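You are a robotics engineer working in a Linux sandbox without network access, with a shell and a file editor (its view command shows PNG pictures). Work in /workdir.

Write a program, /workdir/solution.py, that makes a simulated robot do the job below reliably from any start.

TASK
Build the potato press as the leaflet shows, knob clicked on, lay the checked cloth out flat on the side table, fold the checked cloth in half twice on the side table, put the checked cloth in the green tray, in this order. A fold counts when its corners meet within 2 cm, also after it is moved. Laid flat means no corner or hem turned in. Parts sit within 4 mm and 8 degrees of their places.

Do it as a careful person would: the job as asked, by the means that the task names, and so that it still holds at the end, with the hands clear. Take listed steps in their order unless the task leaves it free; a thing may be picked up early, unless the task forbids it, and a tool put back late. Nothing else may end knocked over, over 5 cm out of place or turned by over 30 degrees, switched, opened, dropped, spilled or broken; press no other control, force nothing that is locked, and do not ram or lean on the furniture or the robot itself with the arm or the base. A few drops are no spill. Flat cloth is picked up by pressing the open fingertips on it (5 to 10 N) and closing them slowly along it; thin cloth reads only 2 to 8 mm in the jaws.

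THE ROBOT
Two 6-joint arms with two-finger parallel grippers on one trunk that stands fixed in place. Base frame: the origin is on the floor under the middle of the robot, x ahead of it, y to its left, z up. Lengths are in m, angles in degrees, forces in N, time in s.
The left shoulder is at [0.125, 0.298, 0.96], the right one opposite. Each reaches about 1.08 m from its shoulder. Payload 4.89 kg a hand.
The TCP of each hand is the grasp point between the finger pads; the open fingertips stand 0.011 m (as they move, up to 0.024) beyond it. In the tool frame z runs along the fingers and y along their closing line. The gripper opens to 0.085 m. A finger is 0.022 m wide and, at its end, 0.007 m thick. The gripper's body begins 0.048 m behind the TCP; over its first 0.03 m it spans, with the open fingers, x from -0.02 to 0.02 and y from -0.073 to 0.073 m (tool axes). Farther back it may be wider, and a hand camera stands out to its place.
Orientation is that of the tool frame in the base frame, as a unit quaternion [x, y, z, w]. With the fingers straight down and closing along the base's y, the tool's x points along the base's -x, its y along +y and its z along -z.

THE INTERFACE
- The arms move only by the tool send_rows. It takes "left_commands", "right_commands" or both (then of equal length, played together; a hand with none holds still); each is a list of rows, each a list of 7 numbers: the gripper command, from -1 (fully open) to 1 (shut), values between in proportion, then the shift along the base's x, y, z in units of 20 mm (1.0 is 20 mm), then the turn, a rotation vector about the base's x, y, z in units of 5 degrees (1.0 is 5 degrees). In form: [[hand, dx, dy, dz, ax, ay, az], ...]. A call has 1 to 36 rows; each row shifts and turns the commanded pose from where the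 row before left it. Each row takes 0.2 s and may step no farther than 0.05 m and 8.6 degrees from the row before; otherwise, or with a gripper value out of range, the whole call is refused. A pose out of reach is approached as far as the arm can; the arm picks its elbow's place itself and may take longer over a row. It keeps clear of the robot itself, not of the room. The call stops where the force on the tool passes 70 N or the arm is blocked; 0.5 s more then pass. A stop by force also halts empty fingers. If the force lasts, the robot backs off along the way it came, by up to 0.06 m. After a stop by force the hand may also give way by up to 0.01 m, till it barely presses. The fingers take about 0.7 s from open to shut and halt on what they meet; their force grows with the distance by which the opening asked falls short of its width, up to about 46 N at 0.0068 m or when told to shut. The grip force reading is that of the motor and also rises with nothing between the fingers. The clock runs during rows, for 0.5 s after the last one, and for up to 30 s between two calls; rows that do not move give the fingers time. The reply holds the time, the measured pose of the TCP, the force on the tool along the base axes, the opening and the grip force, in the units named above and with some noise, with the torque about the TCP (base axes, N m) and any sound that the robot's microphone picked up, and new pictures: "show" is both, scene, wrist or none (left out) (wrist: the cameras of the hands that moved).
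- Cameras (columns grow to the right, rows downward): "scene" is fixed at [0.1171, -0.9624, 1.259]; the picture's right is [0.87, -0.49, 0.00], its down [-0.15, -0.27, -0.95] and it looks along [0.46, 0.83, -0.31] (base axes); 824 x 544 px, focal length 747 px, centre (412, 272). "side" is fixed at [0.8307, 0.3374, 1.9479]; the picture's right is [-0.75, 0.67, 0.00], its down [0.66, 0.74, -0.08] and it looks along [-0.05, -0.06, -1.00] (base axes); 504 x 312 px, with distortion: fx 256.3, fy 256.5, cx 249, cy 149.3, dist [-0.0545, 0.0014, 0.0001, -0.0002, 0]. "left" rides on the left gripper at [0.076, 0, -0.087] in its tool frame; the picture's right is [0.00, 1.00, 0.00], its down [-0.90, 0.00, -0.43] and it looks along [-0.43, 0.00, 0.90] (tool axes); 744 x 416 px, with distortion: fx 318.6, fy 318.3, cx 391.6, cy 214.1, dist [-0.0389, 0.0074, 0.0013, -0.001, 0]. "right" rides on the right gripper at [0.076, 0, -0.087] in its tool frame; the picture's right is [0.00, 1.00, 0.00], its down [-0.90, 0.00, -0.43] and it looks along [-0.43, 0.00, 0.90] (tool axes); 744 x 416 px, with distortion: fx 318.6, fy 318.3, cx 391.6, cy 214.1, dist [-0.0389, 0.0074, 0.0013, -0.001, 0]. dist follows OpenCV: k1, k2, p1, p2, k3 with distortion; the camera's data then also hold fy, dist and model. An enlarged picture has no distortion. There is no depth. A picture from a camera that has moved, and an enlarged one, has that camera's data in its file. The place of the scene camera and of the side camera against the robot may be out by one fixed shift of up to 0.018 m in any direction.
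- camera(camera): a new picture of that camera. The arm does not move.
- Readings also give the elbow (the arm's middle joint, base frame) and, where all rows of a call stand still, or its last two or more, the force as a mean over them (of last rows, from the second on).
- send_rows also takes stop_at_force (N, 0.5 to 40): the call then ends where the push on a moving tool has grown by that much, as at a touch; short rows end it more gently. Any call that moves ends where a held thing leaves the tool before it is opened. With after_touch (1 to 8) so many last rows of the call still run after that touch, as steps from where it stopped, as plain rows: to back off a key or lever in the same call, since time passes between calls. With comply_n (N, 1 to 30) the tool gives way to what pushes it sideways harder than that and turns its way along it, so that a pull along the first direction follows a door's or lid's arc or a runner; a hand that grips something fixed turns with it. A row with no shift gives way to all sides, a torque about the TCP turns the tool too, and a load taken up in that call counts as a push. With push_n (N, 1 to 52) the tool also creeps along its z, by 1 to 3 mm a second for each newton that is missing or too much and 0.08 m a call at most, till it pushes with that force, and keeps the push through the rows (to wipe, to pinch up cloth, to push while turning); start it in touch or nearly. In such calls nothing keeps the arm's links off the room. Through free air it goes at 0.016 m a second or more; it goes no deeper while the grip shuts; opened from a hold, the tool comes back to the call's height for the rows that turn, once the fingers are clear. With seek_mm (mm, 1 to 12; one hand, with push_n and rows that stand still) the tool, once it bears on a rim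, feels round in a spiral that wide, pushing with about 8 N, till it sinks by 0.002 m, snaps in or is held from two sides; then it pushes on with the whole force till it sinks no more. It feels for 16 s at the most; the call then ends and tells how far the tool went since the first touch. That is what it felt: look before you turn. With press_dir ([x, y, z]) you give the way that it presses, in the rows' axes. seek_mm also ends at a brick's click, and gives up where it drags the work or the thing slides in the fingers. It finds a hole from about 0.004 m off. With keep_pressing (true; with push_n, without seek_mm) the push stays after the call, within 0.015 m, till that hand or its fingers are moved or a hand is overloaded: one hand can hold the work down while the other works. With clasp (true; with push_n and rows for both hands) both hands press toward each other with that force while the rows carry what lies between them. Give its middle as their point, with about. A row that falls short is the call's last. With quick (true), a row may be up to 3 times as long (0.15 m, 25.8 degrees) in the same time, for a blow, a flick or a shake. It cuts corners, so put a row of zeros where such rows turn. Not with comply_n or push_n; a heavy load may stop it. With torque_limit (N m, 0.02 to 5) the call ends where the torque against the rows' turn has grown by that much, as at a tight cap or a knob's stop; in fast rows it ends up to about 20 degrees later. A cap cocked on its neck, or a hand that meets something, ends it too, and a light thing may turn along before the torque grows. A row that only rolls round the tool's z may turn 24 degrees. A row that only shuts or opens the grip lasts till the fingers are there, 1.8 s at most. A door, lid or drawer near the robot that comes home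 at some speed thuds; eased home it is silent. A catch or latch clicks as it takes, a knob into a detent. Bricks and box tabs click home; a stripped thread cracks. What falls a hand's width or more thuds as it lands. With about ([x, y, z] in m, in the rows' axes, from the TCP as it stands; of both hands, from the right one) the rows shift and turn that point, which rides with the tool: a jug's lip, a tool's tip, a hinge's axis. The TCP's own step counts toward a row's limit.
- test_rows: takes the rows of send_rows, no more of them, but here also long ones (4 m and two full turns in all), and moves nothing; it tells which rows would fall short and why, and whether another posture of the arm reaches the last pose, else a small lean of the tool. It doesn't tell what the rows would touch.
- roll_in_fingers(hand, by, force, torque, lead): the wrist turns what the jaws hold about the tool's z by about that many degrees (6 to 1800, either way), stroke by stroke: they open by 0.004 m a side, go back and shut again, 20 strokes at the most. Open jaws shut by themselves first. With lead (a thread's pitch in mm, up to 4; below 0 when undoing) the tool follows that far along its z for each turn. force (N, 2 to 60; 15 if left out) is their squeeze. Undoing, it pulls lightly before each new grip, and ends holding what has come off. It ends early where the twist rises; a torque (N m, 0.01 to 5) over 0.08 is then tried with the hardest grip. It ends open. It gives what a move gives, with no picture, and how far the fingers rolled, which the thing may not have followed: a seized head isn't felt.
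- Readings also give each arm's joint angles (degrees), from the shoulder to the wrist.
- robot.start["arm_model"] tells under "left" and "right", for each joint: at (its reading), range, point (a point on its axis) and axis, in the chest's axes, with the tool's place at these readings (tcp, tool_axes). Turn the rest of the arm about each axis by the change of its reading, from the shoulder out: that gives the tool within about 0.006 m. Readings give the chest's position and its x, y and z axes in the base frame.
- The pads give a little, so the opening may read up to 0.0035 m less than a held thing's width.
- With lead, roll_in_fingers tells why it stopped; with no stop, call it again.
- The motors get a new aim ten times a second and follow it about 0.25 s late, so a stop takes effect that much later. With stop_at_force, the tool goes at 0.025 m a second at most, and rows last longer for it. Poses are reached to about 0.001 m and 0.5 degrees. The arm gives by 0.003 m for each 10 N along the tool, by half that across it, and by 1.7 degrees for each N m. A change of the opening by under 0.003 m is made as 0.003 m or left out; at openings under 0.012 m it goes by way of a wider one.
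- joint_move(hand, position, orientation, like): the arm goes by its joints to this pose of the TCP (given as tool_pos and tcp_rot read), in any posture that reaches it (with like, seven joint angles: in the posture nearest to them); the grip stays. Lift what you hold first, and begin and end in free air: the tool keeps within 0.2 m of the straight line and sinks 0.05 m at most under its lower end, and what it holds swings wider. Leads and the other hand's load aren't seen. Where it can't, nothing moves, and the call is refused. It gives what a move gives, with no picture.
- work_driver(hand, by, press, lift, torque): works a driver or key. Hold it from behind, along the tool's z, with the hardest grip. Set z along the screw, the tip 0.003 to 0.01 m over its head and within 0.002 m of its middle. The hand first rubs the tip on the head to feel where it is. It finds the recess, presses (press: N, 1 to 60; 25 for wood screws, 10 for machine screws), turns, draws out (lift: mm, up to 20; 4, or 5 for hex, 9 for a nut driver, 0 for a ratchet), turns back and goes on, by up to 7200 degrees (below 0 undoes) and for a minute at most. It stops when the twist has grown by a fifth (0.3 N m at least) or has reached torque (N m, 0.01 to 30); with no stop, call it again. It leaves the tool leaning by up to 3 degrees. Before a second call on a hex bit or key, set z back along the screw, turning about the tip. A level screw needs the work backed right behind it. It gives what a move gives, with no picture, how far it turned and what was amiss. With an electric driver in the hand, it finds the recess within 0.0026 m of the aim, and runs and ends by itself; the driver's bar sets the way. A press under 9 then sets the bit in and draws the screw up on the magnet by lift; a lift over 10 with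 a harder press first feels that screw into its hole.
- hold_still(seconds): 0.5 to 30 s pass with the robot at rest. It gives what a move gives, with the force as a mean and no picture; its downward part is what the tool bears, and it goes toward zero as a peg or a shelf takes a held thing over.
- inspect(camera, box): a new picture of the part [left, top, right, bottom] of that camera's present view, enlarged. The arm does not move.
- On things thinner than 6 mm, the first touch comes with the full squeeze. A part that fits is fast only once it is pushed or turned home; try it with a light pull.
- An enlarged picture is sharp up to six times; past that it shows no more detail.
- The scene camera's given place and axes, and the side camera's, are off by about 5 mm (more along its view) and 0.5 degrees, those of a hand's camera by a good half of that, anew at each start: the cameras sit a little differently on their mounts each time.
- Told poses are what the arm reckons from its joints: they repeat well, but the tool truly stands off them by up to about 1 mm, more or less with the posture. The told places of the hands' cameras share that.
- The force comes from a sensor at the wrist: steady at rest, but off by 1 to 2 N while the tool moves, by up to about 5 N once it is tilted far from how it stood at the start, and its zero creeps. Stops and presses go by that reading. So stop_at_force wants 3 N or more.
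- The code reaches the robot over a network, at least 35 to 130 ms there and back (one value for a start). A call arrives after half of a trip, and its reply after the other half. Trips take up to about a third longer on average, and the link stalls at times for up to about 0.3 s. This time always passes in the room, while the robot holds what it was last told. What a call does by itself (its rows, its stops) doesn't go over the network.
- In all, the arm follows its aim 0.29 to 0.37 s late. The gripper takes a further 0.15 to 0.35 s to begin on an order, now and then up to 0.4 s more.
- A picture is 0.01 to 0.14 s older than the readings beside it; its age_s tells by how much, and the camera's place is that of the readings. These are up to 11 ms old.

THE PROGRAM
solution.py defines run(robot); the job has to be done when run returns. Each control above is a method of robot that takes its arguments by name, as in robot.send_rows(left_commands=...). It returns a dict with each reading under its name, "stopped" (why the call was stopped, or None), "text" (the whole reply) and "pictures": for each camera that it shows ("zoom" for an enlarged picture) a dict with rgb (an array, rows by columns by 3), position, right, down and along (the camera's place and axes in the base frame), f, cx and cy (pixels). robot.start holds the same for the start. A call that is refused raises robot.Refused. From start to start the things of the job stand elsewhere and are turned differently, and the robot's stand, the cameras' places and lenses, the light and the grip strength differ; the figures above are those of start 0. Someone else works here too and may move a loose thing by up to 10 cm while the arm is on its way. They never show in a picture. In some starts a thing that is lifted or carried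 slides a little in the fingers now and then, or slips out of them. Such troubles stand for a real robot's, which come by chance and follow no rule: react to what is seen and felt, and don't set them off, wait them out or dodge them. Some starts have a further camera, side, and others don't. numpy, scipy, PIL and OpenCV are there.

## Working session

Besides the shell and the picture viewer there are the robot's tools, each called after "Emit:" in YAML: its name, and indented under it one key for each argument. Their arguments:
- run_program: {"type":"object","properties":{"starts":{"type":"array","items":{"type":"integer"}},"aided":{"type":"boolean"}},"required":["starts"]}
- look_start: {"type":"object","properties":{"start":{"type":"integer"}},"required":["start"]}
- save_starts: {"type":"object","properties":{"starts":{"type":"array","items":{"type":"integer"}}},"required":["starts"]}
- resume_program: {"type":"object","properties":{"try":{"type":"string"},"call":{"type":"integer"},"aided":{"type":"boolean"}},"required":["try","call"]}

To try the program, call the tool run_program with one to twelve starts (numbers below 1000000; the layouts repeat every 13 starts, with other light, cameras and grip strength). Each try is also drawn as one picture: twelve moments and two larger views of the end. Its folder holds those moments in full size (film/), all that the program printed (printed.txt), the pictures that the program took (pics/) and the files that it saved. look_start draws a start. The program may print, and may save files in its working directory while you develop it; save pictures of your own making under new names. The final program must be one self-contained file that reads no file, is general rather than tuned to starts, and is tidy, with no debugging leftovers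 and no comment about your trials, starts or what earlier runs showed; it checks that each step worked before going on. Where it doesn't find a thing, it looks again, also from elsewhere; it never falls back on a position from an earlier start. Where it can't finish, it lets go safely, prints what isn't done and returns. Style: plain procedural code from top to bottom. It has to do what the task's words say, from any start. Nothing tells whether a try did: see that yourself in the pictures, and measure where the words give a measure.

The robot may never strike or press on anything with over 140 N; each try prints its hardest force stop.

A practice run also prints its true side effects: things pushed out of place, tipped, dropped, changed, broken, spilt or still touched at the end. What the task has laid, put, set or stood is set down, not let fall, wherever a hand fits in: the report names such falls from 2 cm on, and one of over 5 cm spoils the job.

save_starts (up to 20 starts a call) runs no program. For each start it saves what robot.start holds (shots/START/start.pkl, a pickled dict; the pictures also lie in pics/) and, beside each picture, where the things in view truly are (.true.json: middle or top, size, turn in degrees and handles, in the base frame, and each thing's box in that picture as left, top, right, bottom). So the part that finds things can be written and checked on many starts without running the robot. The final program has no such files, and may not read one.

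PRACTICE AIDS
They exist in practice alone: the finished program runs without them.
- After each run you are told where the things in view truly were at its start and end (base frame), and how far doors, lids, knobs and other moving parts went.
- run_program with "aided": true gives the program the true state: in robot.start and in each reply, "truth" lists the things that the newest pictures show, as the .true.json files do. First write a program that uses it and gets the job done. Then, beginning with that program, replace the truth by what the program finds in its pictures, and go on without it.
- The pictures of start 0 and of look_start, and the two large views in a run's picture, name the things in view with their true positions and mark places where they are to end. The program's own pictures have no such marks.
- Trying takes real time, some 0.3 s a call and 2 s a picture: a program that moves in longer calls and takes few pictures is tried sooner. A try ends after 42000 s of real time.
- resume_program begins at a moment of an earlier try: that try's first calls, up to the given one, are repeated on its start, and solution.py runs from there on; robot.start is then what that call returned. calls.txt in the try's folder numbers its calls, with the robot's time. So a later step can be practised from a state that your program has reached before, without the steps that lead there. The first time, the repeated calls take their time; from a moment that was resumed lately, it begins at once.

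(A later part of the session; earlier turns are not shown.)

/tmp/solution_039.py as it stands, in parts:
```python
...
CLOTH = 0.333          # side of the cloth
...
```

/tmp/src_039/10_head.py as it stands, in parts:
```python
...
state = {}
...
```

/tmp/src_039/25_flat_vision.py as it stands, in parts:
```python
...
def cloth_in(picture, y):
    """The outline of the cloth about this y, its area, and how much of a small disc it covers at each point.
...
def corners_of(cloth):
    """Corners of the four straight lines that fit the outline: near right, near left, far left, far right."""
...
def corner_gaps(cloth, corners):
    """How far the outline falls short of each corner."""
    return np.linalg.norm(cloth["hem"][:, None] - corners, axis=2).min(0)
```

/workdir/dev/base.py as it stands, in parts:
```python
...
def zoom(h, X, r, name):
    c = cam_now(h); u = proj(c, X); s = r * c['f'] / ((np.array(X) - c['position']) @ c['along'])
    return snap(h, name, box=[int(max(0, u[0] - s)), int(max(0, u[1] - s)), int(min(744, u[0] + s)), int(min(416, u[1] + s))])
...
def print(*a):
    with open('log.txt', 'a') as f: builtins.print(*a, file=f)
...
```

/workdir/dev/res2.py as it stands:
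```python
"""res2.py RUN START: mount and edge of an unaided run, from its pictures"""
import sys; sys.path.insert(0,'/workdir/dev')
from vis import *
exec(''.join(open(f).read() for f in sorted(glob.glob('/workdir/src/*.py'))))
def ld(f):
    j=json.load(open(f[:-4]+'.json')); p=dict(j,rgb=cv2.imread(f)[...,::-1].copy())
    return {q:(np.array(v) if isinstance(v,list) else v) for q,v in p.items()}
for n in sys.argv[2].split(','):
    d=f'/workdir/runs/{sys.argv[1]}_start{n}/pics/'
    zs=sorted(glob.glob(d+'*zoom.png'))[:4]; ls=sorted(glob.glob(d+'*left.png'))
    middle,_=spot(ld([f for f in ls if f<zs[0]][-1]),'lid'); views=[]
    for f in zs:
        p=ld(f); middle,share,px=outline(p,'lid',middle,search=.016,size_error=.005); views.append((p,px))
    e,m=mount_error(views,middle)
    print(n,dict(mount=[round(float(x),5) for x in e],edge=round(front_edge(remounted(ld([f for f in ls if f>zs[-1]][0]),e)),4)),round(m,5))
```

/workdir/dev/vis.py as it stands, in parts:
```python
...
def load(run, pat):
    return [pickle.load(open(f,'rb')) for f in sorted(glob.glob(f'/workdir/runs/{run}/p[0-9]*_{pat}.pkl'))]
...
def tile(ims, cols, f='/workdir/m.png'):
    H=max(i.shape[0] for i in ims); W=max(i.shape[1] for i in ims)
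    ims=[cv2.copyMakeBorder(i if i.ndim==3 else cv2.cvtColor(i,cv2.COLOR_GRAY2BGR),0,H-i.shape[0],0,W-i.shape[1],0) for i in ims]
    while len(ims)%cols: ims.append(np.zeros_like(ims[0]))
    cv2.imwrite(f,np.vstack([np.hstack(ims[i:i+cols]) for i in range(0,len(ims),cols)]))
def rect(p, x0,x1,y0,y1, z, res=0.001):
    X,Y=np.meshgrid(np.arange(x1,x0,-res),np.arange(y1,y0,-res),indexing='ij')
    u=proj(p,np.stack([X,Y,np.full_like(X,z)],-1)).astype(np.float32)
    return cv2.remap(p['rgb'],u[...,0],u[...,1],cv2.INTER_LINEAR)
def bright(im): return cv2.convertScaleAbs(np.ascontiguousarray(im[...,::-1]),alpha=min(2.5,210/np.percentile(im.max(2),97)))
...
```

```bash
cd /workdir && cat src/30_arms.py && cat src/40_press.py
```

```text
# ---------------------------------------------------------------- arms

def turn_of(hand):
    return Rotation.from_quat(state["now"][hand + "_tcp_rot"])


def tcp(hand):
    return np.array(state["now"][hand + "_tool_pos"], float)


def tip(hand):
    return tcp(hand) + turn_of(hand).apply([0, 0, TIP])


def width(hand):
    return state["now"][hand + "_grip_width"]


def yaw_of(hand):
    return heading(turn_of(hand).apply([0, 1, 0])) - 90


def leant(turn, lean, toward):
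    """A turn of the hand, leant so that the fingers point toward a heading."""
    return Rotation.from_rotvec(lean * np.append(along(toward - 90), 0), degrees=True) * turn


def spare_reach(hand, point, turn):
    """How much farther the arm could stretch with its fingertips at this pose."""
    fingers = turn.apply([0, 0, 1])
    wrist = point - (0.242 + TIP) * fingers - ARM_BASE[hand]
    swing = heading(wrist) + SIDE[hand] * np.degrees(np.arcsin(0.134 / np.hypot(*wrist[:2])))
    across = np.append(along(swing + 90), 0)
    forearm_end = wrist - 0.1 * unit(np.cross(fingers, across))
    return 0.816 - np.linalg.norm(forearm_end - (forearm_end @ across) * across)


def pose(hand, xy, z, yaw, lean=0.0, toward=0.0, give=None):
    """Fingertips at a place, turned by yaw and leant toward a heading.

    Where the arm needs it to reach, the hand leans further: away from the arm's base, or toward `give`.
    """
    point = np.array([xy[0], xy[1], z], float)
    turn = leant(Rotation.from_euler("z", yaw, degrees=True) * FINGERS_DOWN, lean, toward)
    give = heading(point - ARM_BASE[hand]) if give is None else give
    more = next((angle for angle in range(0, 44, 2) if spare_reach(hand, point, leant(turn, angle, give)) > 0.012), 44)
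    return point, leant(turn, more, give)


def shifted(hand, *shifts):
    """Poses that lie by these shifts from the hand's present one."""
    return [(tip(hand) + shift, turn_of(hand)) for shift in shifts]


def grip_command(opening):
    return float(np.clip(1 - 2 * opening / OPEN, -1, 1))


def call(control, **arguments):
    try:
        return getattr(state["robot"], control)(**arguments)
    except state["robot"].Refused as refusal:
        raise Failed(refusal)


def send(rows, **options):
    """Play rows for one hand or both. Tells whether a touch that was asked for ended them."""
    count = len(next(iter(rows.values())))
    for first in range(0, count, 36):
        state["now"] = call("send_rows", **{hand + "_commands": rows[hand][first:first + 36] for hand in rows}, **options)
        stopped = state["now"]["stopped"]
        if stopped and "stop_at_force" in options and "asked" in stopped:
            return True
        if stopped and "left the tool" in stopped:
            break
        if stopped:
            raise Failed(stopped)
    return False


def drawn_in(hand, point, turn):
    """A place on the way, drawn toward the arm's base if it is out of reach."""
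    missing = max(0.004 - spare_reach(hand, point, turn), 0)
    return point - missing * np.append(unit((point - ARM_BASE[hand])[:2]), 0)


def move(paths, step=0.04, opening=None, **options):
    """Take hands through lists of poses, together. Tells whether a touch that was asked for ended the way."""
    if opening is not None:
        state["opening"].update(dict.fromkeys(paths, opening))
    tracks = {hand: [(tip(hand), turn_of(hand))] for hand in paths}
    for goals in zip(*paths.values()):
        starts = [track[-1] for track in tracks.values()]
        shifts = [goal[0] - start[0] for start, goal in zip(starts, goals)]
        swings = [(goal[1] * start[1].inv()).as_rotvec() for start, goal in zip(starts, goals)]
        count = 1 + int(max(np.linalg.norm(shifts, axis=1).max() / step, np.linalg.norm(swings, axis=1).max() / np.radians(8)))
        for hand, start, shift, swing in zip(paths, starts, shifts, swings):
            for share in np.arange(1, count + 1) / count:
                turn = Rotation.from_rotvec(share * swing) * start[1]
                tracks[hand].append((drawn_in(hand, start[0] + share * shift, turn), turn))
    rows = {hand: [] for hand in paths}
    for hand, track in tracks.items():
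        for (point, turn), (next_point, next_turn) in zip(track, track[1:]):
            shift = next_point - point - next_turn.apply([0, 0, TIP]) + turn.apply([0, 0, TIP])
            swing = (next_turn * turn.inv()).as_rotvec(degrees=True)
            rows[hand].append([grip_command(state["opening"][hand]), *(shift / 0.02).tolist(), *(swing / 5).tolist()])
    if send(rows, **options):
        return True
    if any(distance(tip(hand), path[-1][0]) > 0.028 for hand, path in paths.items()):
        raise Failed(state["now"]["stopped"] or "an arm fell short of its aim")
    return False


def set_fingers(hands, openings, **options):
    """Take the fingers through some openings, a row each, while the hands stay."""
    state["opening"].update(dict.fromkeys(hands, openings[-1]))
    send({hand: [[grip_command(opening)] + [0.0] * 6 for opening in openings] for hand in hands}, **options)


def press_down(hands, force, rows, **options):
    set_fingers(hands, [0.0] * rows, push_n=force, press_dir=[0, 0, -1], **options)


def raise_hands(hands):
    """Raise empty hands till they pass over everything."""
    low = [hand for hand in hands if tip(hand)[2] < ABOVE_PRESS - 0.005]
    if low:
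        move({hand: [pose(hand, tip(hand)[:2], ABOVE_PRESS, yaw_of(hand))] for hand in low})


def park(hand):
    """Take a hand back from the table, out of the other's way."""
    place = (0.55, -0.3) if hand == "right" else (0.55, 0.5)
    if distance(tip(hand)[:2], place) > 0.01:
        raise_hands([hand])
        move({hand: [pose(hand, place, TABLE + 0.25, 0)]}, opening=OPEN)


def look(middle=None, z=TABLE, half=None):
    """A picture from the left hand's camera: all of it, or enlarged round a place."""
    if middle is None:
        picture = call("camera", camera="left")["pictures"]["left"]
    else:
        first, turn, point = state["camera"]
        change = turn_of("left") * turn.inv()
        camera = dict(first, position=tcp("left") + change.apply(first["position"] - point),
                      **{axis: change.apply(first[axis]) for axis in ("right", "down", "along")})
        pixel = project(camera, middle, z)
        size = half * camera["f"] / ((np.append(middle, z) - camera["position"]) @ camera["along"])
        box = np.clip([pixel - size, pixel + size], 0, first["rgb"].shape[1::-1])
        picture = call("inspect", camera="left", box=box.astype(int).ravel().tolist())["pictures"]["zoom"]
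    return remounted(picture, state["mount"])


def look_over(middle, z, yaw, ahead, depth, half, opening=None):
    """Bring the left camera `depth` above a place and `ahead` before it, and take an enlarged picture."""
    move({"left": [pose("left", middle + (0.076 - ahead) * along(yaw), z + depth - 0.111, yaw)]}, opening=opening)
    return look(middle, z, half)


def search(what, recognise, lookouts):
    """Look from one place after another until something is recognised in the picture."""
    raise_hands(["left"])
    for place in lookouts:
        move({"left": [pose("left", place, TABLE + 0.39, 0)]}, opening=OPEN)
        found = recognise(look())
        if found is not None:
            return found
    raise Failed(f"the {what} is not to be seen")


# ---------------------------------------------------------------- the press

def find_parts(name, rise=0.0, others=()):
    """Roughly where a round thing is, and where those of the others are that show in the same picture."""
    avoid = state["ruled out"] + ([] if state["press"] is None else [state["press"]])

    def recognise(picture):
        middle, score = spot(picture, name, rise, avoid=avoid)
        if score > LOOKS[name]["least"] - 2 * rise:
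            found = [spot(picture, other, avoid=avoid) for other in others]
            return middle, [place for place, score in found if score > 0.5]

    try:
        return search(name, recognise, LOOKOUTS)
    except Failed:
        state["ruled out"] = []
        raise


def calibrate():
    """Learn how the left camera sits on its mount, from four views of the lid."""
    z = TABLE + LOOKS["lid"]["rings"][0][0]
    for _ in range(4):
        middle, _ = find_parts("lid")
        views = []
        for yaw, ahead, depth in ((80, 0, 0.27), (80, 0.085, 0.23), (-80, 0.085, 0.23), (-80, 0, 0.27)):
            picture = look_over(middle, z, yaw, ahead, depth, 0.07)
            middle, share, pixels = outline(picture, "lid", middle, search=0.016, size_error=0.005)
            if share < 0.6:
                break
            views.append((picture, pixels))
        else:
            error, misfit = mount_error(views, middle)
            if misfit < 0.0005:
                state["mount"] = error
                return
    raise Failed("the views of the lid do not agree")


def free_yaw(middle, others, yaws=(-45, *range(-90, 90, 15))):
    """The turn of the hand over a part that keeps its fingers and camera farthest from other things; best the first."""
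    def room(yaw):
        outermost = middle + np.array([0.06, 0.06, -0.085])[:, None] * along(yaw + np.array([90, -90, 0]))
        nearest = min(distance(point, other) for point in outermost for other in others)
        return min(nearest, 0.1) - 1e-4 * abs(yaw - yaws[0])

    return max(yaws, key=room)


def check_held(name, slack=0.004):
    if abs(width("left") - PARTS[name]["width"]) > slack:
        raise Failed(f"the {name} is not in the fingers")


def grip_at(name, point, turn, slack=0.004):
    """Lower the open fingers round a part and shut them."""
    if move({"left": [(point, turn)]}, step=0.01, stop_at_force=6) and tip("left")[2] > point[2] + 0.004:
        raise Failed(f"the fingers met something over the {name}")
    set_fingers(["left"], [0.0])
    state["taken from"] = tip("left"), turn_of("left")
    check_held(name, slack)


def stance(picture, name, near, rise=0.0, search=0.015):
    """Where a part is, and whether it stands "upright", "upturned" or not at all (None)."""
    place, share, _ = outline(picture, name, near, rise, search)
    if name in ON_SIDE:
        upturned, its_share, _ = outline(picture, "upturned " + name, place, rise, 0.006)
        if its_share > max(0.77, share - 0.12):
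            return upturned, "upturned"
    return place, None if share < 0.55 else "upright"


def grip_on_fallen(name, middle, others):
    """How to grip a part that lies here on its side or upside down: pose, and the heading of its top. Else None."""
    side = ON_SIDE[name]
    for _ in range(2):
        picture = look_over(middle, TABLE + side["axis"], -80, 0.04, 0.26, 0.075, PARTS[name]["opening"])
        place, how = stance(picture, name, middle, search=0.025)
        if how == "upturned":
            yaw = free_yaw(place, others)
            return pose("left", place, TABLE + side["upturned"], yaw, 15, yaw), yaw + 180
        middle, top, score = on_its_side(picture, name, middle)
        if how == "upright" or score < side["least"]:
            return None
    yaws = [yaw for yaw in wrap(top + np.array(side["turns"])) if yaw > -140]
    return pose("left", middle, TABLE + side["grip"], free_yaw(middle, others, yaws)), top


def stand_up(name, grasp, top, others):
    """Carry a fallen part to free room by the table's edge, and set it down there tilted up by most of a quarter turn.

    The hand can lean that far only with its camera over the part's top; else the part is just laid ready for that.
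    """
    (point, turn), toward = grasp, 80
    way_in = [pose("left", point, ABOVE_PRESS, 20), (np.append(point[:2], ABOVE_PRESS), turn), (point + [0, 0, 0.075], turn)]
    move({"left": way_in})
    grip_at(name, point, turn, 0.014)

    places = [(state["edge"] + 0.07, y) for y in (0.14, 0.1, 0.18, 0.06, 0.22)]
    place = max(places, key=lambda place: min(0.2, *(distance(place, other) for other in others)))
    yaw = yaw_of("left") + toward - top
    lean = 70 if abs(wrap(yaw + 180 - toward)) < 45 else 0
    way_out = [pose("left", place, ABOVE_PRESS, yaw), pose("left", place, ABOVE_PRESS, 20)]
    lowered = [pose("left", place, TABLE + 0.075, yaw, angle, toward) for angle in (0, lean)]
    move({"left": way_in[::-1] + way_out[::-1] + lowered}, step=0.03)
    move({"left": shifted("left", [0, 0, -0.07])}, step=0.005, stop_at_force=4)
    set_fingers(["left"], [PARTS[name]["opening"]])
    state["taken from"] = None
    back = turn_of("left").apply([0, 0, -0.06]) * [1, 1, 0]
    move({"left": shifted("left", back + [0, 0, 0.01], back + [0, 0, 0.12]) + way_out}, step=0.02)


def take(name, middle, rise, others):
    """Grip a part. Gives the height of the fingertips over its foot."""
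    part = PARTS[name]
    top = TABLE + rise + part["top"]
    yaw = free_yaw(middle, others) if others else -80
    depth = max(0.22, ABOVE_PRESS + 0.111 - top)
    picture = look_over(middle, top, yaw, 0.04, depth, LOOKS[name]["rings"][0][1] + 0.03, part["opening"])
    place, how = stance(picture, name, middle, rise)
    if how != "upright":
        if name in ON_SIDE and not rise and (fallen := grip_on_fallen(name, middle, others)):
            stand_up(name, *fallen, others)
        else:
            state["ruled out"].append(middle)
        raise Failed(f"the {name} does not stand where it was seen")

    point, turn = pose("left", place, TABLE + rise + part["grip"], yaw)
    move({"left": [(np.append(place, z), turn) for z in (max(ABOVE_PRESS, top + 0.03), top + 0.012)]}, step=0.03)
    again, share, _ = outline(look(), name, place, rise, 0.008)
    if share < 0.6 or distance(again, place) > 0.003:
        raise Failed(f"the {name} has moved")
    grip_at(name, point, turn)
    return tip("left")[2] - TABLE - rise


def let_go(name):
    set_fingers(["left"], [min(OPEN, PARTS[name]["width"] + 0.016)])
    state["taken from"] = None
    move({"left": shifted("left", [0, 0, 0.04])}, step=0.025)


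def put_back(name):
    """Set a part that is still in the fingers down where it was taken, and free the hand."""
    if state["taken from"]:
        set_fingers(["left"], [0.0] * 4)
    if state["taken from"] and width("left") > 0.008:
        point, turn = state["taken from"]
        if distance(tip("left"), point) > 0.025:
            above = point + [0, 0, 0.15]
            move({"left": shifted("left", [0, 0, above[2] - tip("left")[2]]) + [(above, turn), (point + [0, 0, 0.025], turn)]}, step=0.03)
        move({"left": [(point - [0, 0, 0.005], turn)]}, step=0.005, stop_at_force=5)
    let_go(name)


def aim_at_press(name, z, turn):
    """With a part in hand at height z, find the middle of what it goes onto."""
    onto, rise, top = PARTS[name]["onto"]
    beside = 0.06 * unit(turn.apply([-1, 0, 0])[:2])
    for _ in range(3):
        move({"left": [(np.append(state["press"] + beside, z), turn)]}, step=0.04)
        check_held(name)
        picture = look(state["press"], TABLE + top, 0.065)
        middle, share, _ = outline(picture, onto, state["press"], rise, 0.015)
        stayed = state["axis"] is not None and distance(middle, state["axis"]) < 0.003
        if share > (0.35 if stayed else 0.55):
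            state["press"] = state["axis"] = state["axis"] if stayed else middle
            pin, share, _ = outline(picture, "pin", middle, PARTS["plunger"]["rise"], 0.004)
            if name in ("lid", "knob") and share > 0.6 and distance(pin, middle) < 0.004:
                return pin if name == "knob" else (pin + state["axis"]) / 2
            return state["axis"]
        move({"left": shifted("left", np.append(beside, 0.06))})
        middle, score = spot(look(), onto, rise, near=state["press"])
        if score < 0.2:
            break
        state["press"] = middle
    state["press"] = None
    raise Failed("the press is not where it was")


def put_on(name, grip):
    """Carry the part in hand to the press and lower it till it sits; the knob is pressed till it clicks."""
    part = PARTS[name]
    clear = TABLE + part["onto"][2] + grip
    seat = TABLE + part["rise"] + grip
    turn = pose("left", state["press"], seat, -80)[1] if turn_of("left").apply([0, 0, 1])[2] < -0.999 else turn_of("left")
    move({"left": shifted("left", [0, 0, max(clear + 0.04, TABLE + 0.115 + grip) - tip("left")[2]])}, step=0.04)
    check_held(name)
    for attempt in range(3):
        aim = aim_at_press(name, tip("left")[2], turn)
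        move({"left": [(np.append(aim, z), turn) for z in (clear + 0.03, clear + 0.012)]}, step=0.03)
        check_held(name)
        touched = any(move({"left": [(np.append(aim, z), turn)]}, step=0.005, stop_at_force=5) for z in (seat + 0.01, seat - 0.008))
        if touched and tip("left")[2] > seat + (0.004 if attempt else 0.02):
            press_down(["left"], 10, 3, seek_mm=5)
        if touched and -0.006 < tip("left")[2] - seat < 0.02 and (name != "knob" or click()):
            return
        move({"left": shifted("left", [0, 0, clear + 0.04 - tip("left")[2]])}, step=0.02)
    raise Failed(f"the {name} does not go into its place")


def click():
    """Press the knob home. Tells whether it was heard to click."""
    for force in (35, 52):
        if "snap" not in state["now"]["text"]:
            press_down(["left"], force, 10)
    return "snap" in state["now"]["text"]


def sits_in_press(name):
    """Look whether a part stands at its height and in the middle of the press."""
    part = PARTS[name]
    raise_hands(["left"])
    picture = look_over(state["press"], TABLE + part["rise"] + part["top"], -80, 0.02, 0.19, 0.07, OPEN)
    middle, share, _ = outline(picture, "pin" if name == "plunger" else name, state["press"], part["rise"], 0.008)
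    return share > 0.55 and distance(middle, state["press"]) < 0.007


def build_press():
    names = list(PARTS)
    for index, name in enumerate(names):
        part, on_press, trouble = PARTS[name], False, None
        state["ruled out"] = []
        for _ in range(12):
            try:
                if state["press"] is None:
                    state["press"], _ = find_parts(*part["onto"][:2])
                if on_press:
                    on_press = False
                    grip = take(name, state["press"], part["rise"], [])
                else:
                    middle, others = find_parts(name, others=names[index + 1:])
                    grip = take(name, middle, 0.0, others + [state["press"]])
                put_on(name, grip)
                let_go(name)
                if name == "knob" or sits_in_press(name):
                    break
                on_press, trouble = True, f"the {name} does not sit right"
            except Failed as reason:
                trouble = reason
                put_back(name)
        else:
            raise Failed(trouble)
    find_built_press()


def find_built_press():
    """Look closely where the finished press stands; if it is not there, search for it by its knob."""
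    rise = PARTS["lid"]["rise"]
    raise_hands(["left"])
    for _ in range(4):
        picture = look_over(state["press"], TABLE + rise, -80, 0.02, 0.24, 0.08, OPEN)
        middle, share, _ = outline(picture, "lid", state["press"], rise, 0.02)
        if share > 0.55:
            state["press"] = middle
            return
        state["ruled out"].append(state["press"])
        state["press"], _ = find_parts("knob", PARTS["knob"]["rise"])
    raise Failed("the press is not to be seen")


def make_room():
    """Slide the press to the left, in the fork of the open fingers, where it stands in the cloth's way."""
    for _ in range(4):
        press, goal = state["press"], state["tray side"] + 0.58
        if press[1] > goal - 0.02:
            return
        way = np.clip(heading((state["edge"] + 0.19 - press[0], goal - press[1])), 80, 100)
        end = press + along(way) * (goal - press[1]) / along(way)[1]

        def fork(behind, z):
            return pose("left", behind, z, way - 180, 45, way)

        raise_hands(["left"])
        move({"left": [fork(press - 0.07 * along(way), ABOVE_PRESS + 0.03)]}, opening=0.06)
        move({"left": [fork(press - 0.07 * along(way), TABLE + z) for z in (0.05, 0.018)]}, step=0.025)
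        move({"left": [fork(end - 0.038 * along(way), TABLE + 0.018)]}, step=0.012)
        move({"left": [fork(end - 0.075 * along(way), z) for z in (TABLE + 0.02, ABOVE_PRESS + 0.03)]}, step=0.03)
        move({"left": [pose("left", end - 0.075 * along(way), ABOVE_PRESS + 0.03, -80)]})
        state["press"], state["ruled out"] = end, []
        find_built_press()
    raise Failed("the press stays in the cloth's way")
```

```bash
cd /workdir && head -5 runs/039_start173/calls.txt | cut -c1-200; for s in 168 169 170 171 172 173 174 175 176 177 178 179; do f=runs/039_start$s/calls.txt; echo "$s lines $(wc -l <$f) left-tool $(grep -ci 'left the tool' $f) thud $(grep -ci thud $f) snap $(grep -ci snap $f) pics $(ls runs/039_start$s/pics/*.png | wc -l)"; done; cat dev/ears.py | head -50; cat dev/zs.py
```

```text
1 0.1 s camera
2 2.6 s send_rows
3 5.0 s send_rows
4 5.1 s camera
5 8.2 s send_rows
168 lines 238 left-tool 0 thud 0 snap 0 pics 51
169 lines 298 left-tool 0 thud 0 snap 0 pics 57
170 lines 238 left-tool 0 thud 0 snap 0 pics 51
171 lines 346 left-tool 0 thud 0 snap 0 pics 62
172 lines 238 left-tool 0 thud 0 snap 0 pics 51
173 lines 284 left-tool 0 thud 0 snap 0 pics 55
174 lines 224 left-tool 0 thud 0 snap 0 pics 49
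175 lines 325 left-tool 0 thud 0 snap 0 pics 64
176 lines 304 left-tool 0 thud 0 snap 0 pics 57
177 lines 236 left-tool 0 thud 0 snap 0 pics 52
178 lines 290 left-tool 0 thud 0 snap 0 pics 55
179 lines 224 left-tool 0 thud 0 snap 0 pics 49
"""ears.py RUN starts: corners of the last four cloth pictures"""
import sys; sys.path.insert(0,'/workdir/dev'); sys.path.insert(0,'/workdir')
from vis import *
exec(''.join(open(f).read() for f in sorted(glob.glob('/workdir/src/*.py'))))
state['edge']=0.5935
def ld(f):
    j=json.load(open(f[:-4]+'.json')); p=dict(j,rgb=cv2.imread(f)[...,::-1].copy())
    return {q:(np.array(v) if isinstance(v,list) else v) for q,v in p.items()}
run=sys.argv[1]; show=sys.argv[3].split(',') if len(sys.argv)>3 else []
ims=[]
for n in sys.argv[2].split(','):
    fs=sorted(glob.glob(f'/workdir/runs/{run}_start{n}/pics/*zoom.png'))[-4:]
    out=[]
    for i,f in enumerate(fs):
        p=ld(f); c=cloth_in(p,p['position'][1]); k=corners_of(c); g=corner_gaps(c,k)
        out.append('%s g%s s%s'%(os.path.basename(f)[:3],(g*1000).round().astype(int).tolist(),(sides_of(k)*1000).round().astype(int).tolist() if i else ''))
        if n in show:
            for q in (k[[1,2,3,0]] if i==0 else k[[1,2]] if i==1 else k[[1]]):
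                im=bright(rect(p,q[0]-.05,q[0]+.05,q[1]-.05,q[1]+.05,0.742,0.1/240)); cv2.putText(im,f'{n} {i}',(2,12),0,.4,(0,255,255),1); ims.append(im)
    print(n,' | '.join(out).replace(', ',','))
if ims: tile(ims,8)
"""zs.py RUN starts cols W [from] [to]: the program's enlarged cloth pictures of an unaided run"""
import sys; sys.path.insert(0,'/workdir/dev')
from vis import *
run,sel,cols,W=sys.argv[1],sys.argv[2].split(','),int(sys.argv[3]),int(sys.argv[4]); a=int(sys.argv[5]) if len(sys.argv)>5 else 0; b=int(sys.argv[6]) if len(sys.argv)>6 else 9999
ims=[]
for n in sel:
    for f in sorted(glob.glob(f'/workdir/runs/{run}_start{n}/pics/*zoom.png')):
        j=json.load(open(f[:-4]+'.json')); k=int(os.path.basename(f)[:3])
        P=np.array(j['position'])
        if not(a<=k<=b) or P[2]<1.09 or P[1]>0.42: continue
        p=dict(j,rgb=cv2.imread(f)[...,::-1].copy()); p={q:(np.array(v) if isinstance(v,list) else v) for q,v in p.items()}
        im=bright(rect(p,0.54,1.06,P[1]-.27,P[1]+.27,0.742,0.54/W)); cv2.putText(im,f'{n} {k}',(2,12),0,.4,(0,255,255),1); ims.append(im)
tile(ims,cols); print(len(ims))
```

View /workdir/runs/039_start173/film.png

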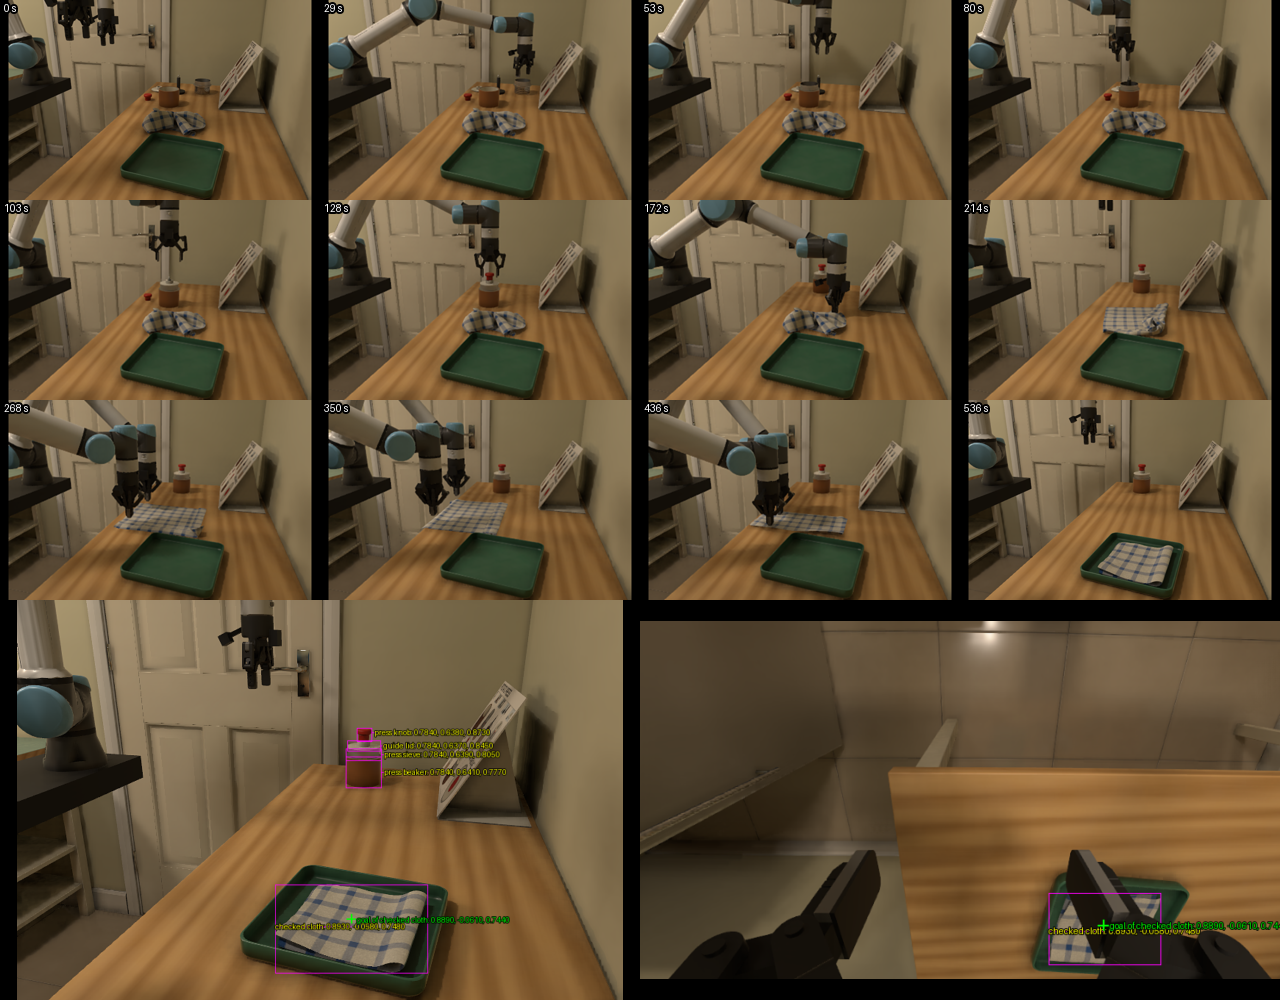

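```bash
cd /workdir && cat > dev/last5.py <<'E'
"""last5.py RUN starts: flat / once / twice / tray pictures of an unaided run"""
import sys; sys.path.insert(0,'/workdir/dev')
from vis import *
run=sys.argv[1]; ims=[]
for n in sys.argv[2].split(','):
    fs=sorted(glob.glob(f'/workdir/runs/{run}_start{n}/pics/*zoom.png'))[-5:]
    for i in map(int,sys.argv[3]):
        f=fs[i]; j=json.load(open(f[:-4]+'.json')); P=np.array(j['position'])
        p=dict(j,rgb=cv2.imread(f)[...,::-1].copy()); p={q:(np.array(v) if isinstance(v,list) else v) for q,v in p.items()}
        im=bright(rect(p,0.58,1.02,P[1]-.22,P[1]+.22,0.742,0.44/int(sys.argv[5]))); cv2.putText(im,f'{n} {os.path.basename(f)[:3]}',(2,12),0,.4,(0,255,255),1); ims.append(im)
tile(ims,int(sys.argv[4]))
E
python dev/last5.py 039 168,169,170,171,172,173,174,175,176,177,178,179 0 4 330; ls -la m.png; ls runs | grep -E "^(029|028|019|018|014)" | head -60 | tr '\n' ' '
```

```text
-rw-r--r-- 1 agent agent 2066598 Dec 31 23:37 m.png
014_start65 014_start66 014_start67 014_start68 014_start69 014_start70 014_start71 014_start72 014_start73 014_start74 014_start75 014_start76 018_start100 018_start102 018_start103 018_start91 018_start92 018_start93 018_start94 018_start95 018_start96 018_start97 018_start98 018_start99 019_start104 019_start105 019_start106 019_start107 019_start108 019_start110 019_start111 019_start112 019_start113 019_start114 019_start115 019_start116 028_start118 028_start119 028_start120 028_start121 028_start122 028_start123 028_start124 028_start125 028_start126 028_start127 028_start128 028_start129 029_start131 029_start132 029_start133 029_start134 029_start135 029_start136 029_start137 029_start138 029_start139 029_start140 029_start141 029_start142 
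```

View /workdir/m.png

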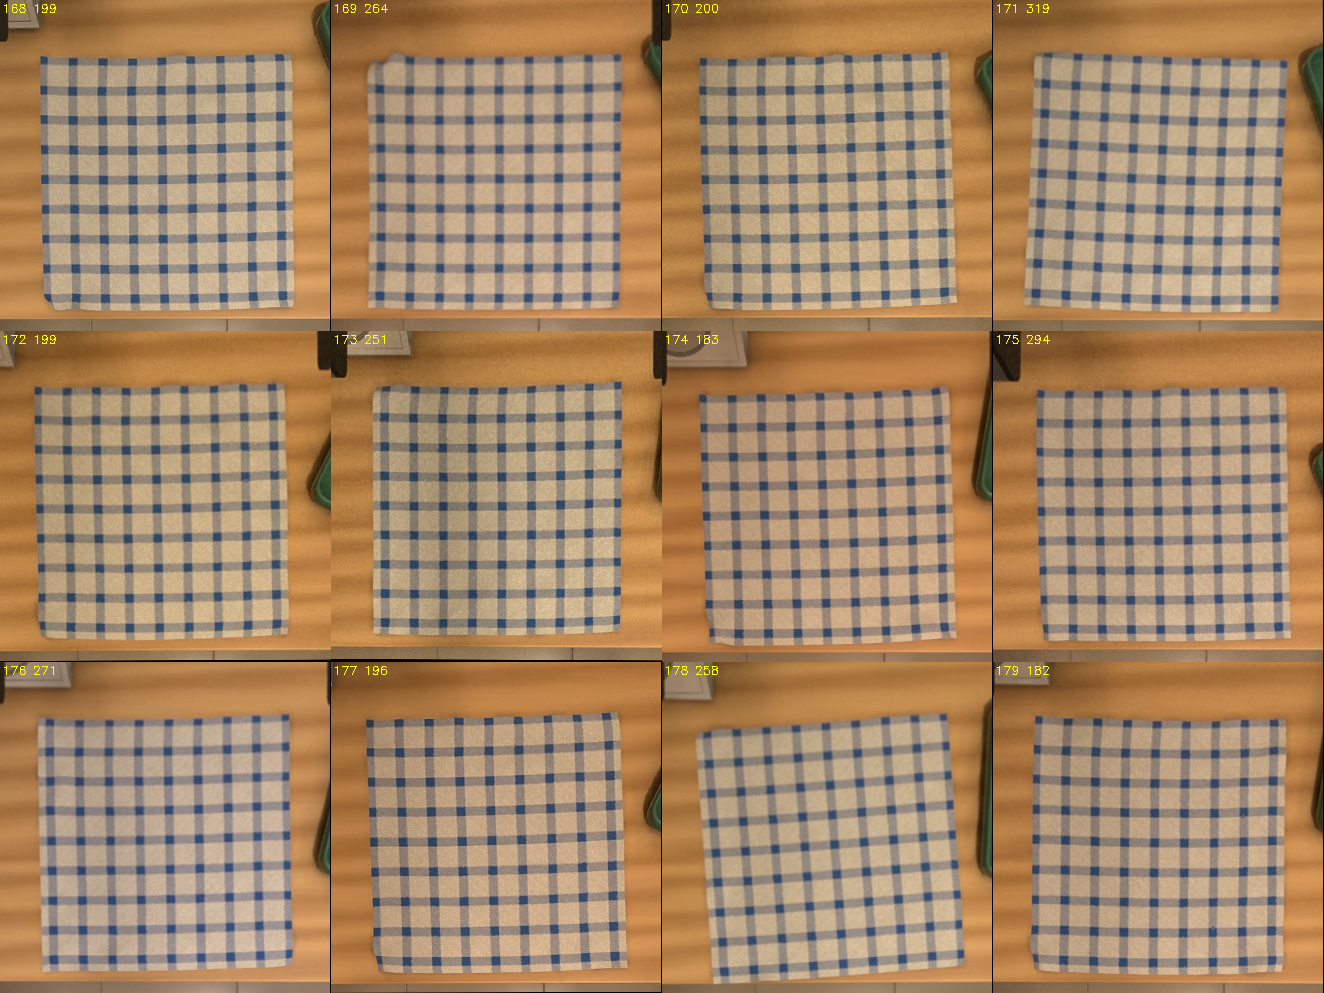

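```bash
cd /workdir && cat > dev/z2.py <<'E'
import sys; sys.path.insert(0,'/workdir/dev')
from vis import *
exec(''.join(open(f).read() for f in sorted(glob.glob('/workdir/src/*.py'))))
state['edge']=0.5935
def ld(f):
    j=json.load(open(f[:-4]+'.json')); p=dict(j,rgb=cv2.imread(f)[...,::-1].copy())
    return {q:(np.array(v) if isinstance(v,list) else v) for q,v in p.items()}
ims=[]
for n,c in ((168,1),(169,2),(174,1),(177,1)):
    fs=sorted(glob.glob(f'/workdir/runs/039_start{n}/pics/*zoom.png'))[-5:]
    p=ld(fs[0]); cl=cloth_in(p,p['position'][1]); k=corners_of(cl); q=k[c]; print(n,(corner_gaps(cl,k)*1000).round(1))
    for f in fs[:2]:
        im=bright(rect(ld(f),q[0]-.045,q[0]+.045,q[1]-.045,q[1]+.045,0.742,0.09/300)); cv2.putText(im,f'{n} {os.path.basename(f)[:3]}',(2,12),0,.4,(0,255,255),1); ims.append(im)
tile(ims,4)
E
python dev/z2.py && cp m.png m1.png && python dev/last5.py 039 168,169,170,171,172,173,174,175,176,177,178,179 234 9 150 && cp m.png m2.png
python - <<'E'
import pickle,glob,numpy as np,os
# true offsets of the parts from the beaker right after building and after sliding aside (logging runs)
for d in sorted(glob.glob('/workdir/runs/029_start*'))+sorted(glob.glob('/workdir/runs/028_start*')):
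    fs=sorted(glob.glob(d+'/p*findbuiltpress*.pkl')); out=[]
    for f in fs[:1]+fs[-1:]:
        T={t['name']:t for t in pickle.load(open(f,'rb'))['truth']}
        try:
            b=np.array(T['press beaker']['centre'][:2])
            out.append(' '.join(str(np.round(1000*(np.array(T[k]['centre'][:2])-b),1).tolist()) if k in T else '-' for k in ('press sieve','guide lid','press knob')))
        except KeyError: out.append('?')
    print(os.path.basename(d)[-3:],' || '.join(out).replace(', ',','))
E
```

```text
168 [ 3.9 11.5  0.3  2.3]
169 [3.9 2.6 9.6 1.3]
174 [2.8 6.1 0.6 2.4]
177 [1.6 8.6 0.7 2.9]
131 [0.0,0.0] [0.0,1.0] [1.0,1.0] || [0.0,0.0] [0.0,1.0] [1.0,1.0]
132 [0.0,0.0] [1.0,2.0] [0.0,2.0] || [0.0,-1.0] [1.0,-1.0] [1.0,0.0]
133 [-1.0,-1.0] [-1.0,0.0] [-1.0,0.0] || [0.0,-1.0] [0.0,-2.0] [0.0,-1.0]
134 [-2.0,0.0] [-1.0,0.0] [0.0,0.0] || [-1.0,-2.0] [0.0,-4.0] [-1.0,-4.0]
135 [-1.0,-1.0] [0.0,-2.0] [0.0,-2.0] || [0.0,-2.0] [1.0,-3.0] [1.0,-2.0]
136 [-1.0,0.0] [0.0,0.0] [0.0,1.0] || [-1.0,-1.0] [0.0,-1.0] [0.0,0.0]
137 [0.0,0.0] [0.0,0.0] [1.0,1.0] || [0.0,-1.0] [1.0,-1.0] [1.0,0.0]
138 [-1.0,-1.0] [-2.0,-1.0] [-1.0,-1.0] || [-1.0,-1.0] [-2.0,-2.0] [-1.0,-2.0]
139 [1.0,1.0] [1.0,1.0] [1.0,2.0] || [0.0,-1.0] [1.0,-1.0] [1.0,0.0]
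140 [2.0,0.0] [3.0,1.0] [3.0,0.0] || [2.0,-1.0] [3.0,0.0] [3.0,0.0]
141 [1.0,1.0] [2.0,1.0] [2.0,1.0] || [1.0,0.0] [1.0,0.0] [2.0,0.0]
142 [0.0,-1.0] [0.0,0.0] [1.0,0.0] || [-1.0,-2.0] [0.0,-2.0] [1.0,-2.0]
118 [-1.0,-1.0] [0.0,-1.0] [0.0,-1.0] || [-1.0,-1.0] [0.0,-2.0] [1.0,-2.0]
119 [0.0,0.0] [1.0,0.0] [1.0,0.0] || [0.0,-2.0] [1.0,-2.0] [1.0,-1.0]
120 [0.0,-1.0] [0.0,-1.0] [1.0,-1.0] || [0.0,-1.0] [0.0,-2.0] [1.0,-2.0]
121 [1.0,-1.0] [1.0,0.0] [2.0,0.0] || [0.0,-1.0] [0.0,-2.0] [1.0,-1.0]
122 [0.0,0.0] [1.0,0.0] [1.0,0.0] || [-1.0,-1.0] [0.0,-1.0] [0.0,0.0]
123 [1.0,0.0] [2.0,-1.0] [3.0,0.0] || [1.0,-1.0] [2.0,-1.0] [3.0,-1.0]
124 [1.0,-1.0] [1.0,-2.0] [2.0,-1.0] || [1.0,-1.0] [1.0,-3.0] [1.0,-3.0]
125 [1.0,-1.0] [1.0,0.0] [2.0,0.0] || [0.0,-2.0] [0.0,-3.0] [1.0,-3.0]
126 [-1.0,0.0] [0.0,-2.0] [1.0,-2.0] || [0.0,-1.0] [1.0,-2.0] [1.0,-2.0]
127 [0.0,-1.0] [0.0,0.0] [1.0,0.0] || [0.0,-2.0] [1.0,-2.0] [2.0,-2.0]
128 
129 [1.0,0.0] [2.0,0.0] [2.0,0.0] || [0.0,-2.0] [1.0,-2.0] [1.0,-3.0]
```

View /workdir/m1.png

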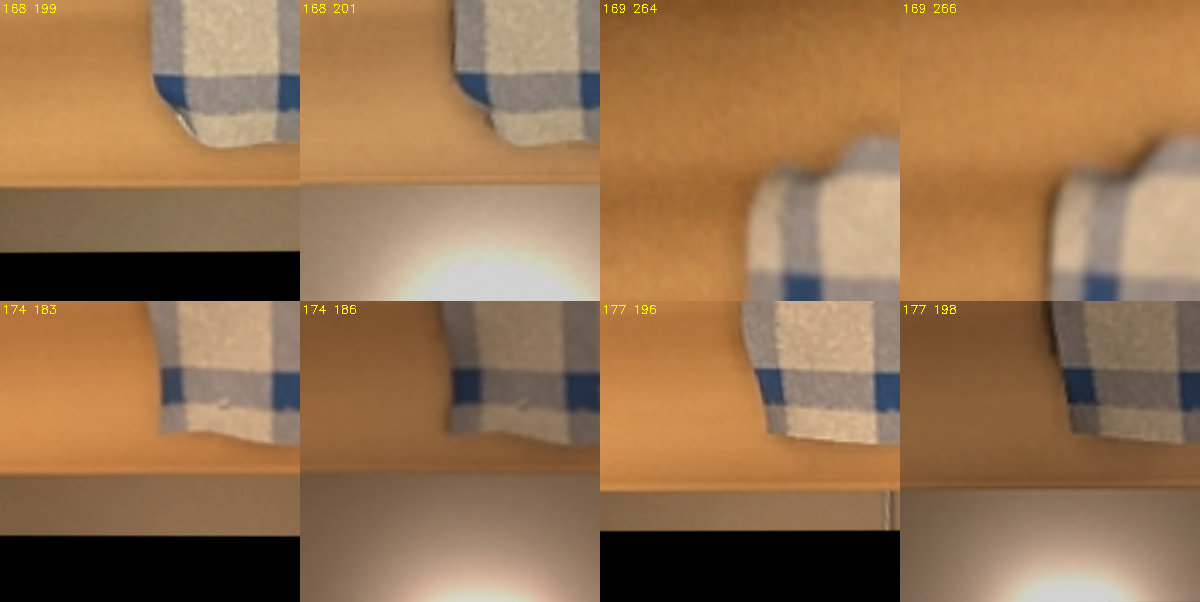

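View /workdir/m2.png

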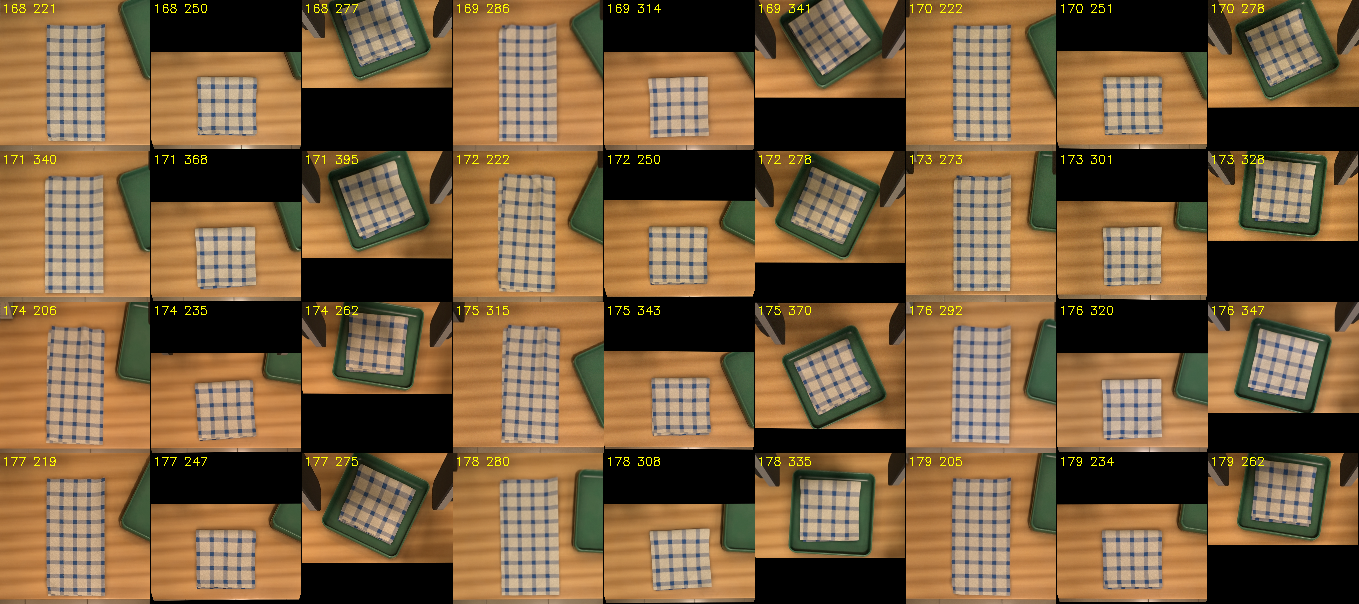

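```bash
cd /workdir && cat > dev/rounds.py <<'E'
"""rounds.py RUN starts: every cloth look of an unaided run: area share, corner gaps, heights"""
import sys; sys.path.insert(0,'/workdir/dev')
from vis import *
exec(''.join(open(f).read() for f in sorted(glob.glob('/workdir/src/*.py'))))
state['edge']=0.5935
def ld(f):
    j=json.load(open(f[:-4]+'.json')); p=dict(j,rgb=cv2.imread(f)[...,::-1].copy())
    return {q:(np.array(v) if isinstance(v,list) else v) for q,v in p.items()}
for n in sys.argv[2].split(','):
    out=[]; last=None
    for f in sorted(glob.glob(f'/workdir/runs/{sys.argv[1]}_start{n}/pics/*zoom.png'))[12:-3]:
        p=ld(f)
        if p['position'][2]<1.2 and p['position'][1]>0.42: continue
        c=cloth_in(p,p['position'][1] if last is None else last[0]['middle'][1])
        if c['area']<0.06: continue
        k=corners_of(c); no=int(os.path.basename(f)[:3])
        if last and no-last[3]<=3:
            c0,k0,p0,_=last; hems=c0['hem'],c['hem']+c0['middle']-c['middle']; ap=np.linalg.norm(hems[0][:,None]-hems[1],axis=2)
            P,S=np.vstack(hems),np.append(ap.min(1),ap.min(0))
            out[-1]+=' H%s'%np.round([S[np.linalg.norm(P-q,axis=1)<.04].max(initial=0)*(p0['position'][2]-.74)/.25*1000 for q in k0]).astype(int).tolist()
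            continue
        last=c,k,p,no; s=c['area']/CLOTH**2
        out.append('%.2f'%s+(' g%s'%(corner_gaps(c,k)*1000).round().astype(int).tolist() if s>.93 else ''))
    print(n,' | '.join(out).replace(', ',','))
E
python dev/rounds.py 039 168,169,170,171,172,173,174,175,176,177,178,179; python dev/rounds.py 036 156,157,158,159,160,161,162,163,164,165,166,167 | awk -F'|' '{print substr($1,1,3), $NF}'; sed -n '74,92p' runs/039_start173/calls.txt | tr '\n' ';'; python dev/res2.py 039 173
```

```text
168 0.82 | 1.03 g[4,11,0,2] H[2,4,3,4]
169 0.79 | 0.92 | 0.92 | 0.89 | 1.03 g[4,3,9,1] H[3,3,5,3]
170 0.90 | 1.02 g[3,8,2,1] H[3,4,3,2]
171 0.57 | 0.88 | 0.88 | 0.88 | 1.04 g[4,4,4,2] H[4,2,7,2] | 0.94 g[5,6,3,3] | 1.04 g[3,3,4,0] H[2,2,6,2]
172 1.01 g[5,2,8,4] | 1.02 g[5,7,1,2] H[3,7,2,3]
173 0.62 | 0.76 | 0.85 | 0.85 | 1.00 g[5,3,4,1] H[3,3,3,5]
174 0.88 | 1.01 g[3,6,0,2] H[3,2,3,5]
175 0.75 | 0.91 | 0.91 | 1.02 g[4,10,1,4] H[2,10,2,4] | 1.01 g[4,4,5,1] H[2,4,13,3] | 1.02 g[3,5,3,3] H[2,2,2,2]
176 0.78 | 0.86 | 0.86 | 0.92 | 1.02 g[4,1,2,0] H[4,2,8,4]
177 0.92 | 1.04 g[2,8,1,3] H[3,3,2,5]
178 0.77 | 0.87 | 0.88 | 0.88 | 1.04 g[3,4,3,2] H[3,3,2,2]
179 0.87 | 1.03 g[5,8,1,1] H[3,7,4,3]
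156  1.05 g[5,2,5,3]
157  1.03 g[5,7,3,3]
158  1.03 g[4,3,4,1]
159  1.01 g[5,7,1,2]
160  1.04 g[4,3,6,1]
161  1.03 g[3,7,1,1]
162  1.01 g[2,5,1,3]
163  1.01 g[1,0,1,9]
164  1.02 g[4,9,1,3]
165  0.98 g[5,4,7,0]
166  1.02 g[4,3,10,3]
167  1.04 g[3,9,2,4]
74 105.9 s send_rows;75 105.9 s camera;76 108.2 s send_rows;77 108.3 s inspect;78 110.5 s send_rows;79 110.5 s camera;80 112.7 s send_rows;81 114.9 s send_rows;82 116.7 s send_rows;83 118.4 s send_rows;84 118.5 s inspect;85 120.1 s send_rows;86 121.4 s send_rows;87 122.9 s send_rows;88 125.6 s send_rows;89 127.8 s send_rows;90 129.0 s send_rows;91 129.9 s send_rows;92 131.3 s send_rows;173 {'mount': [0.00086, 0.00138, -0.00695, 0.00378, 0.00169, -0.00065], 'edge': 0.5939} 8e-05
```

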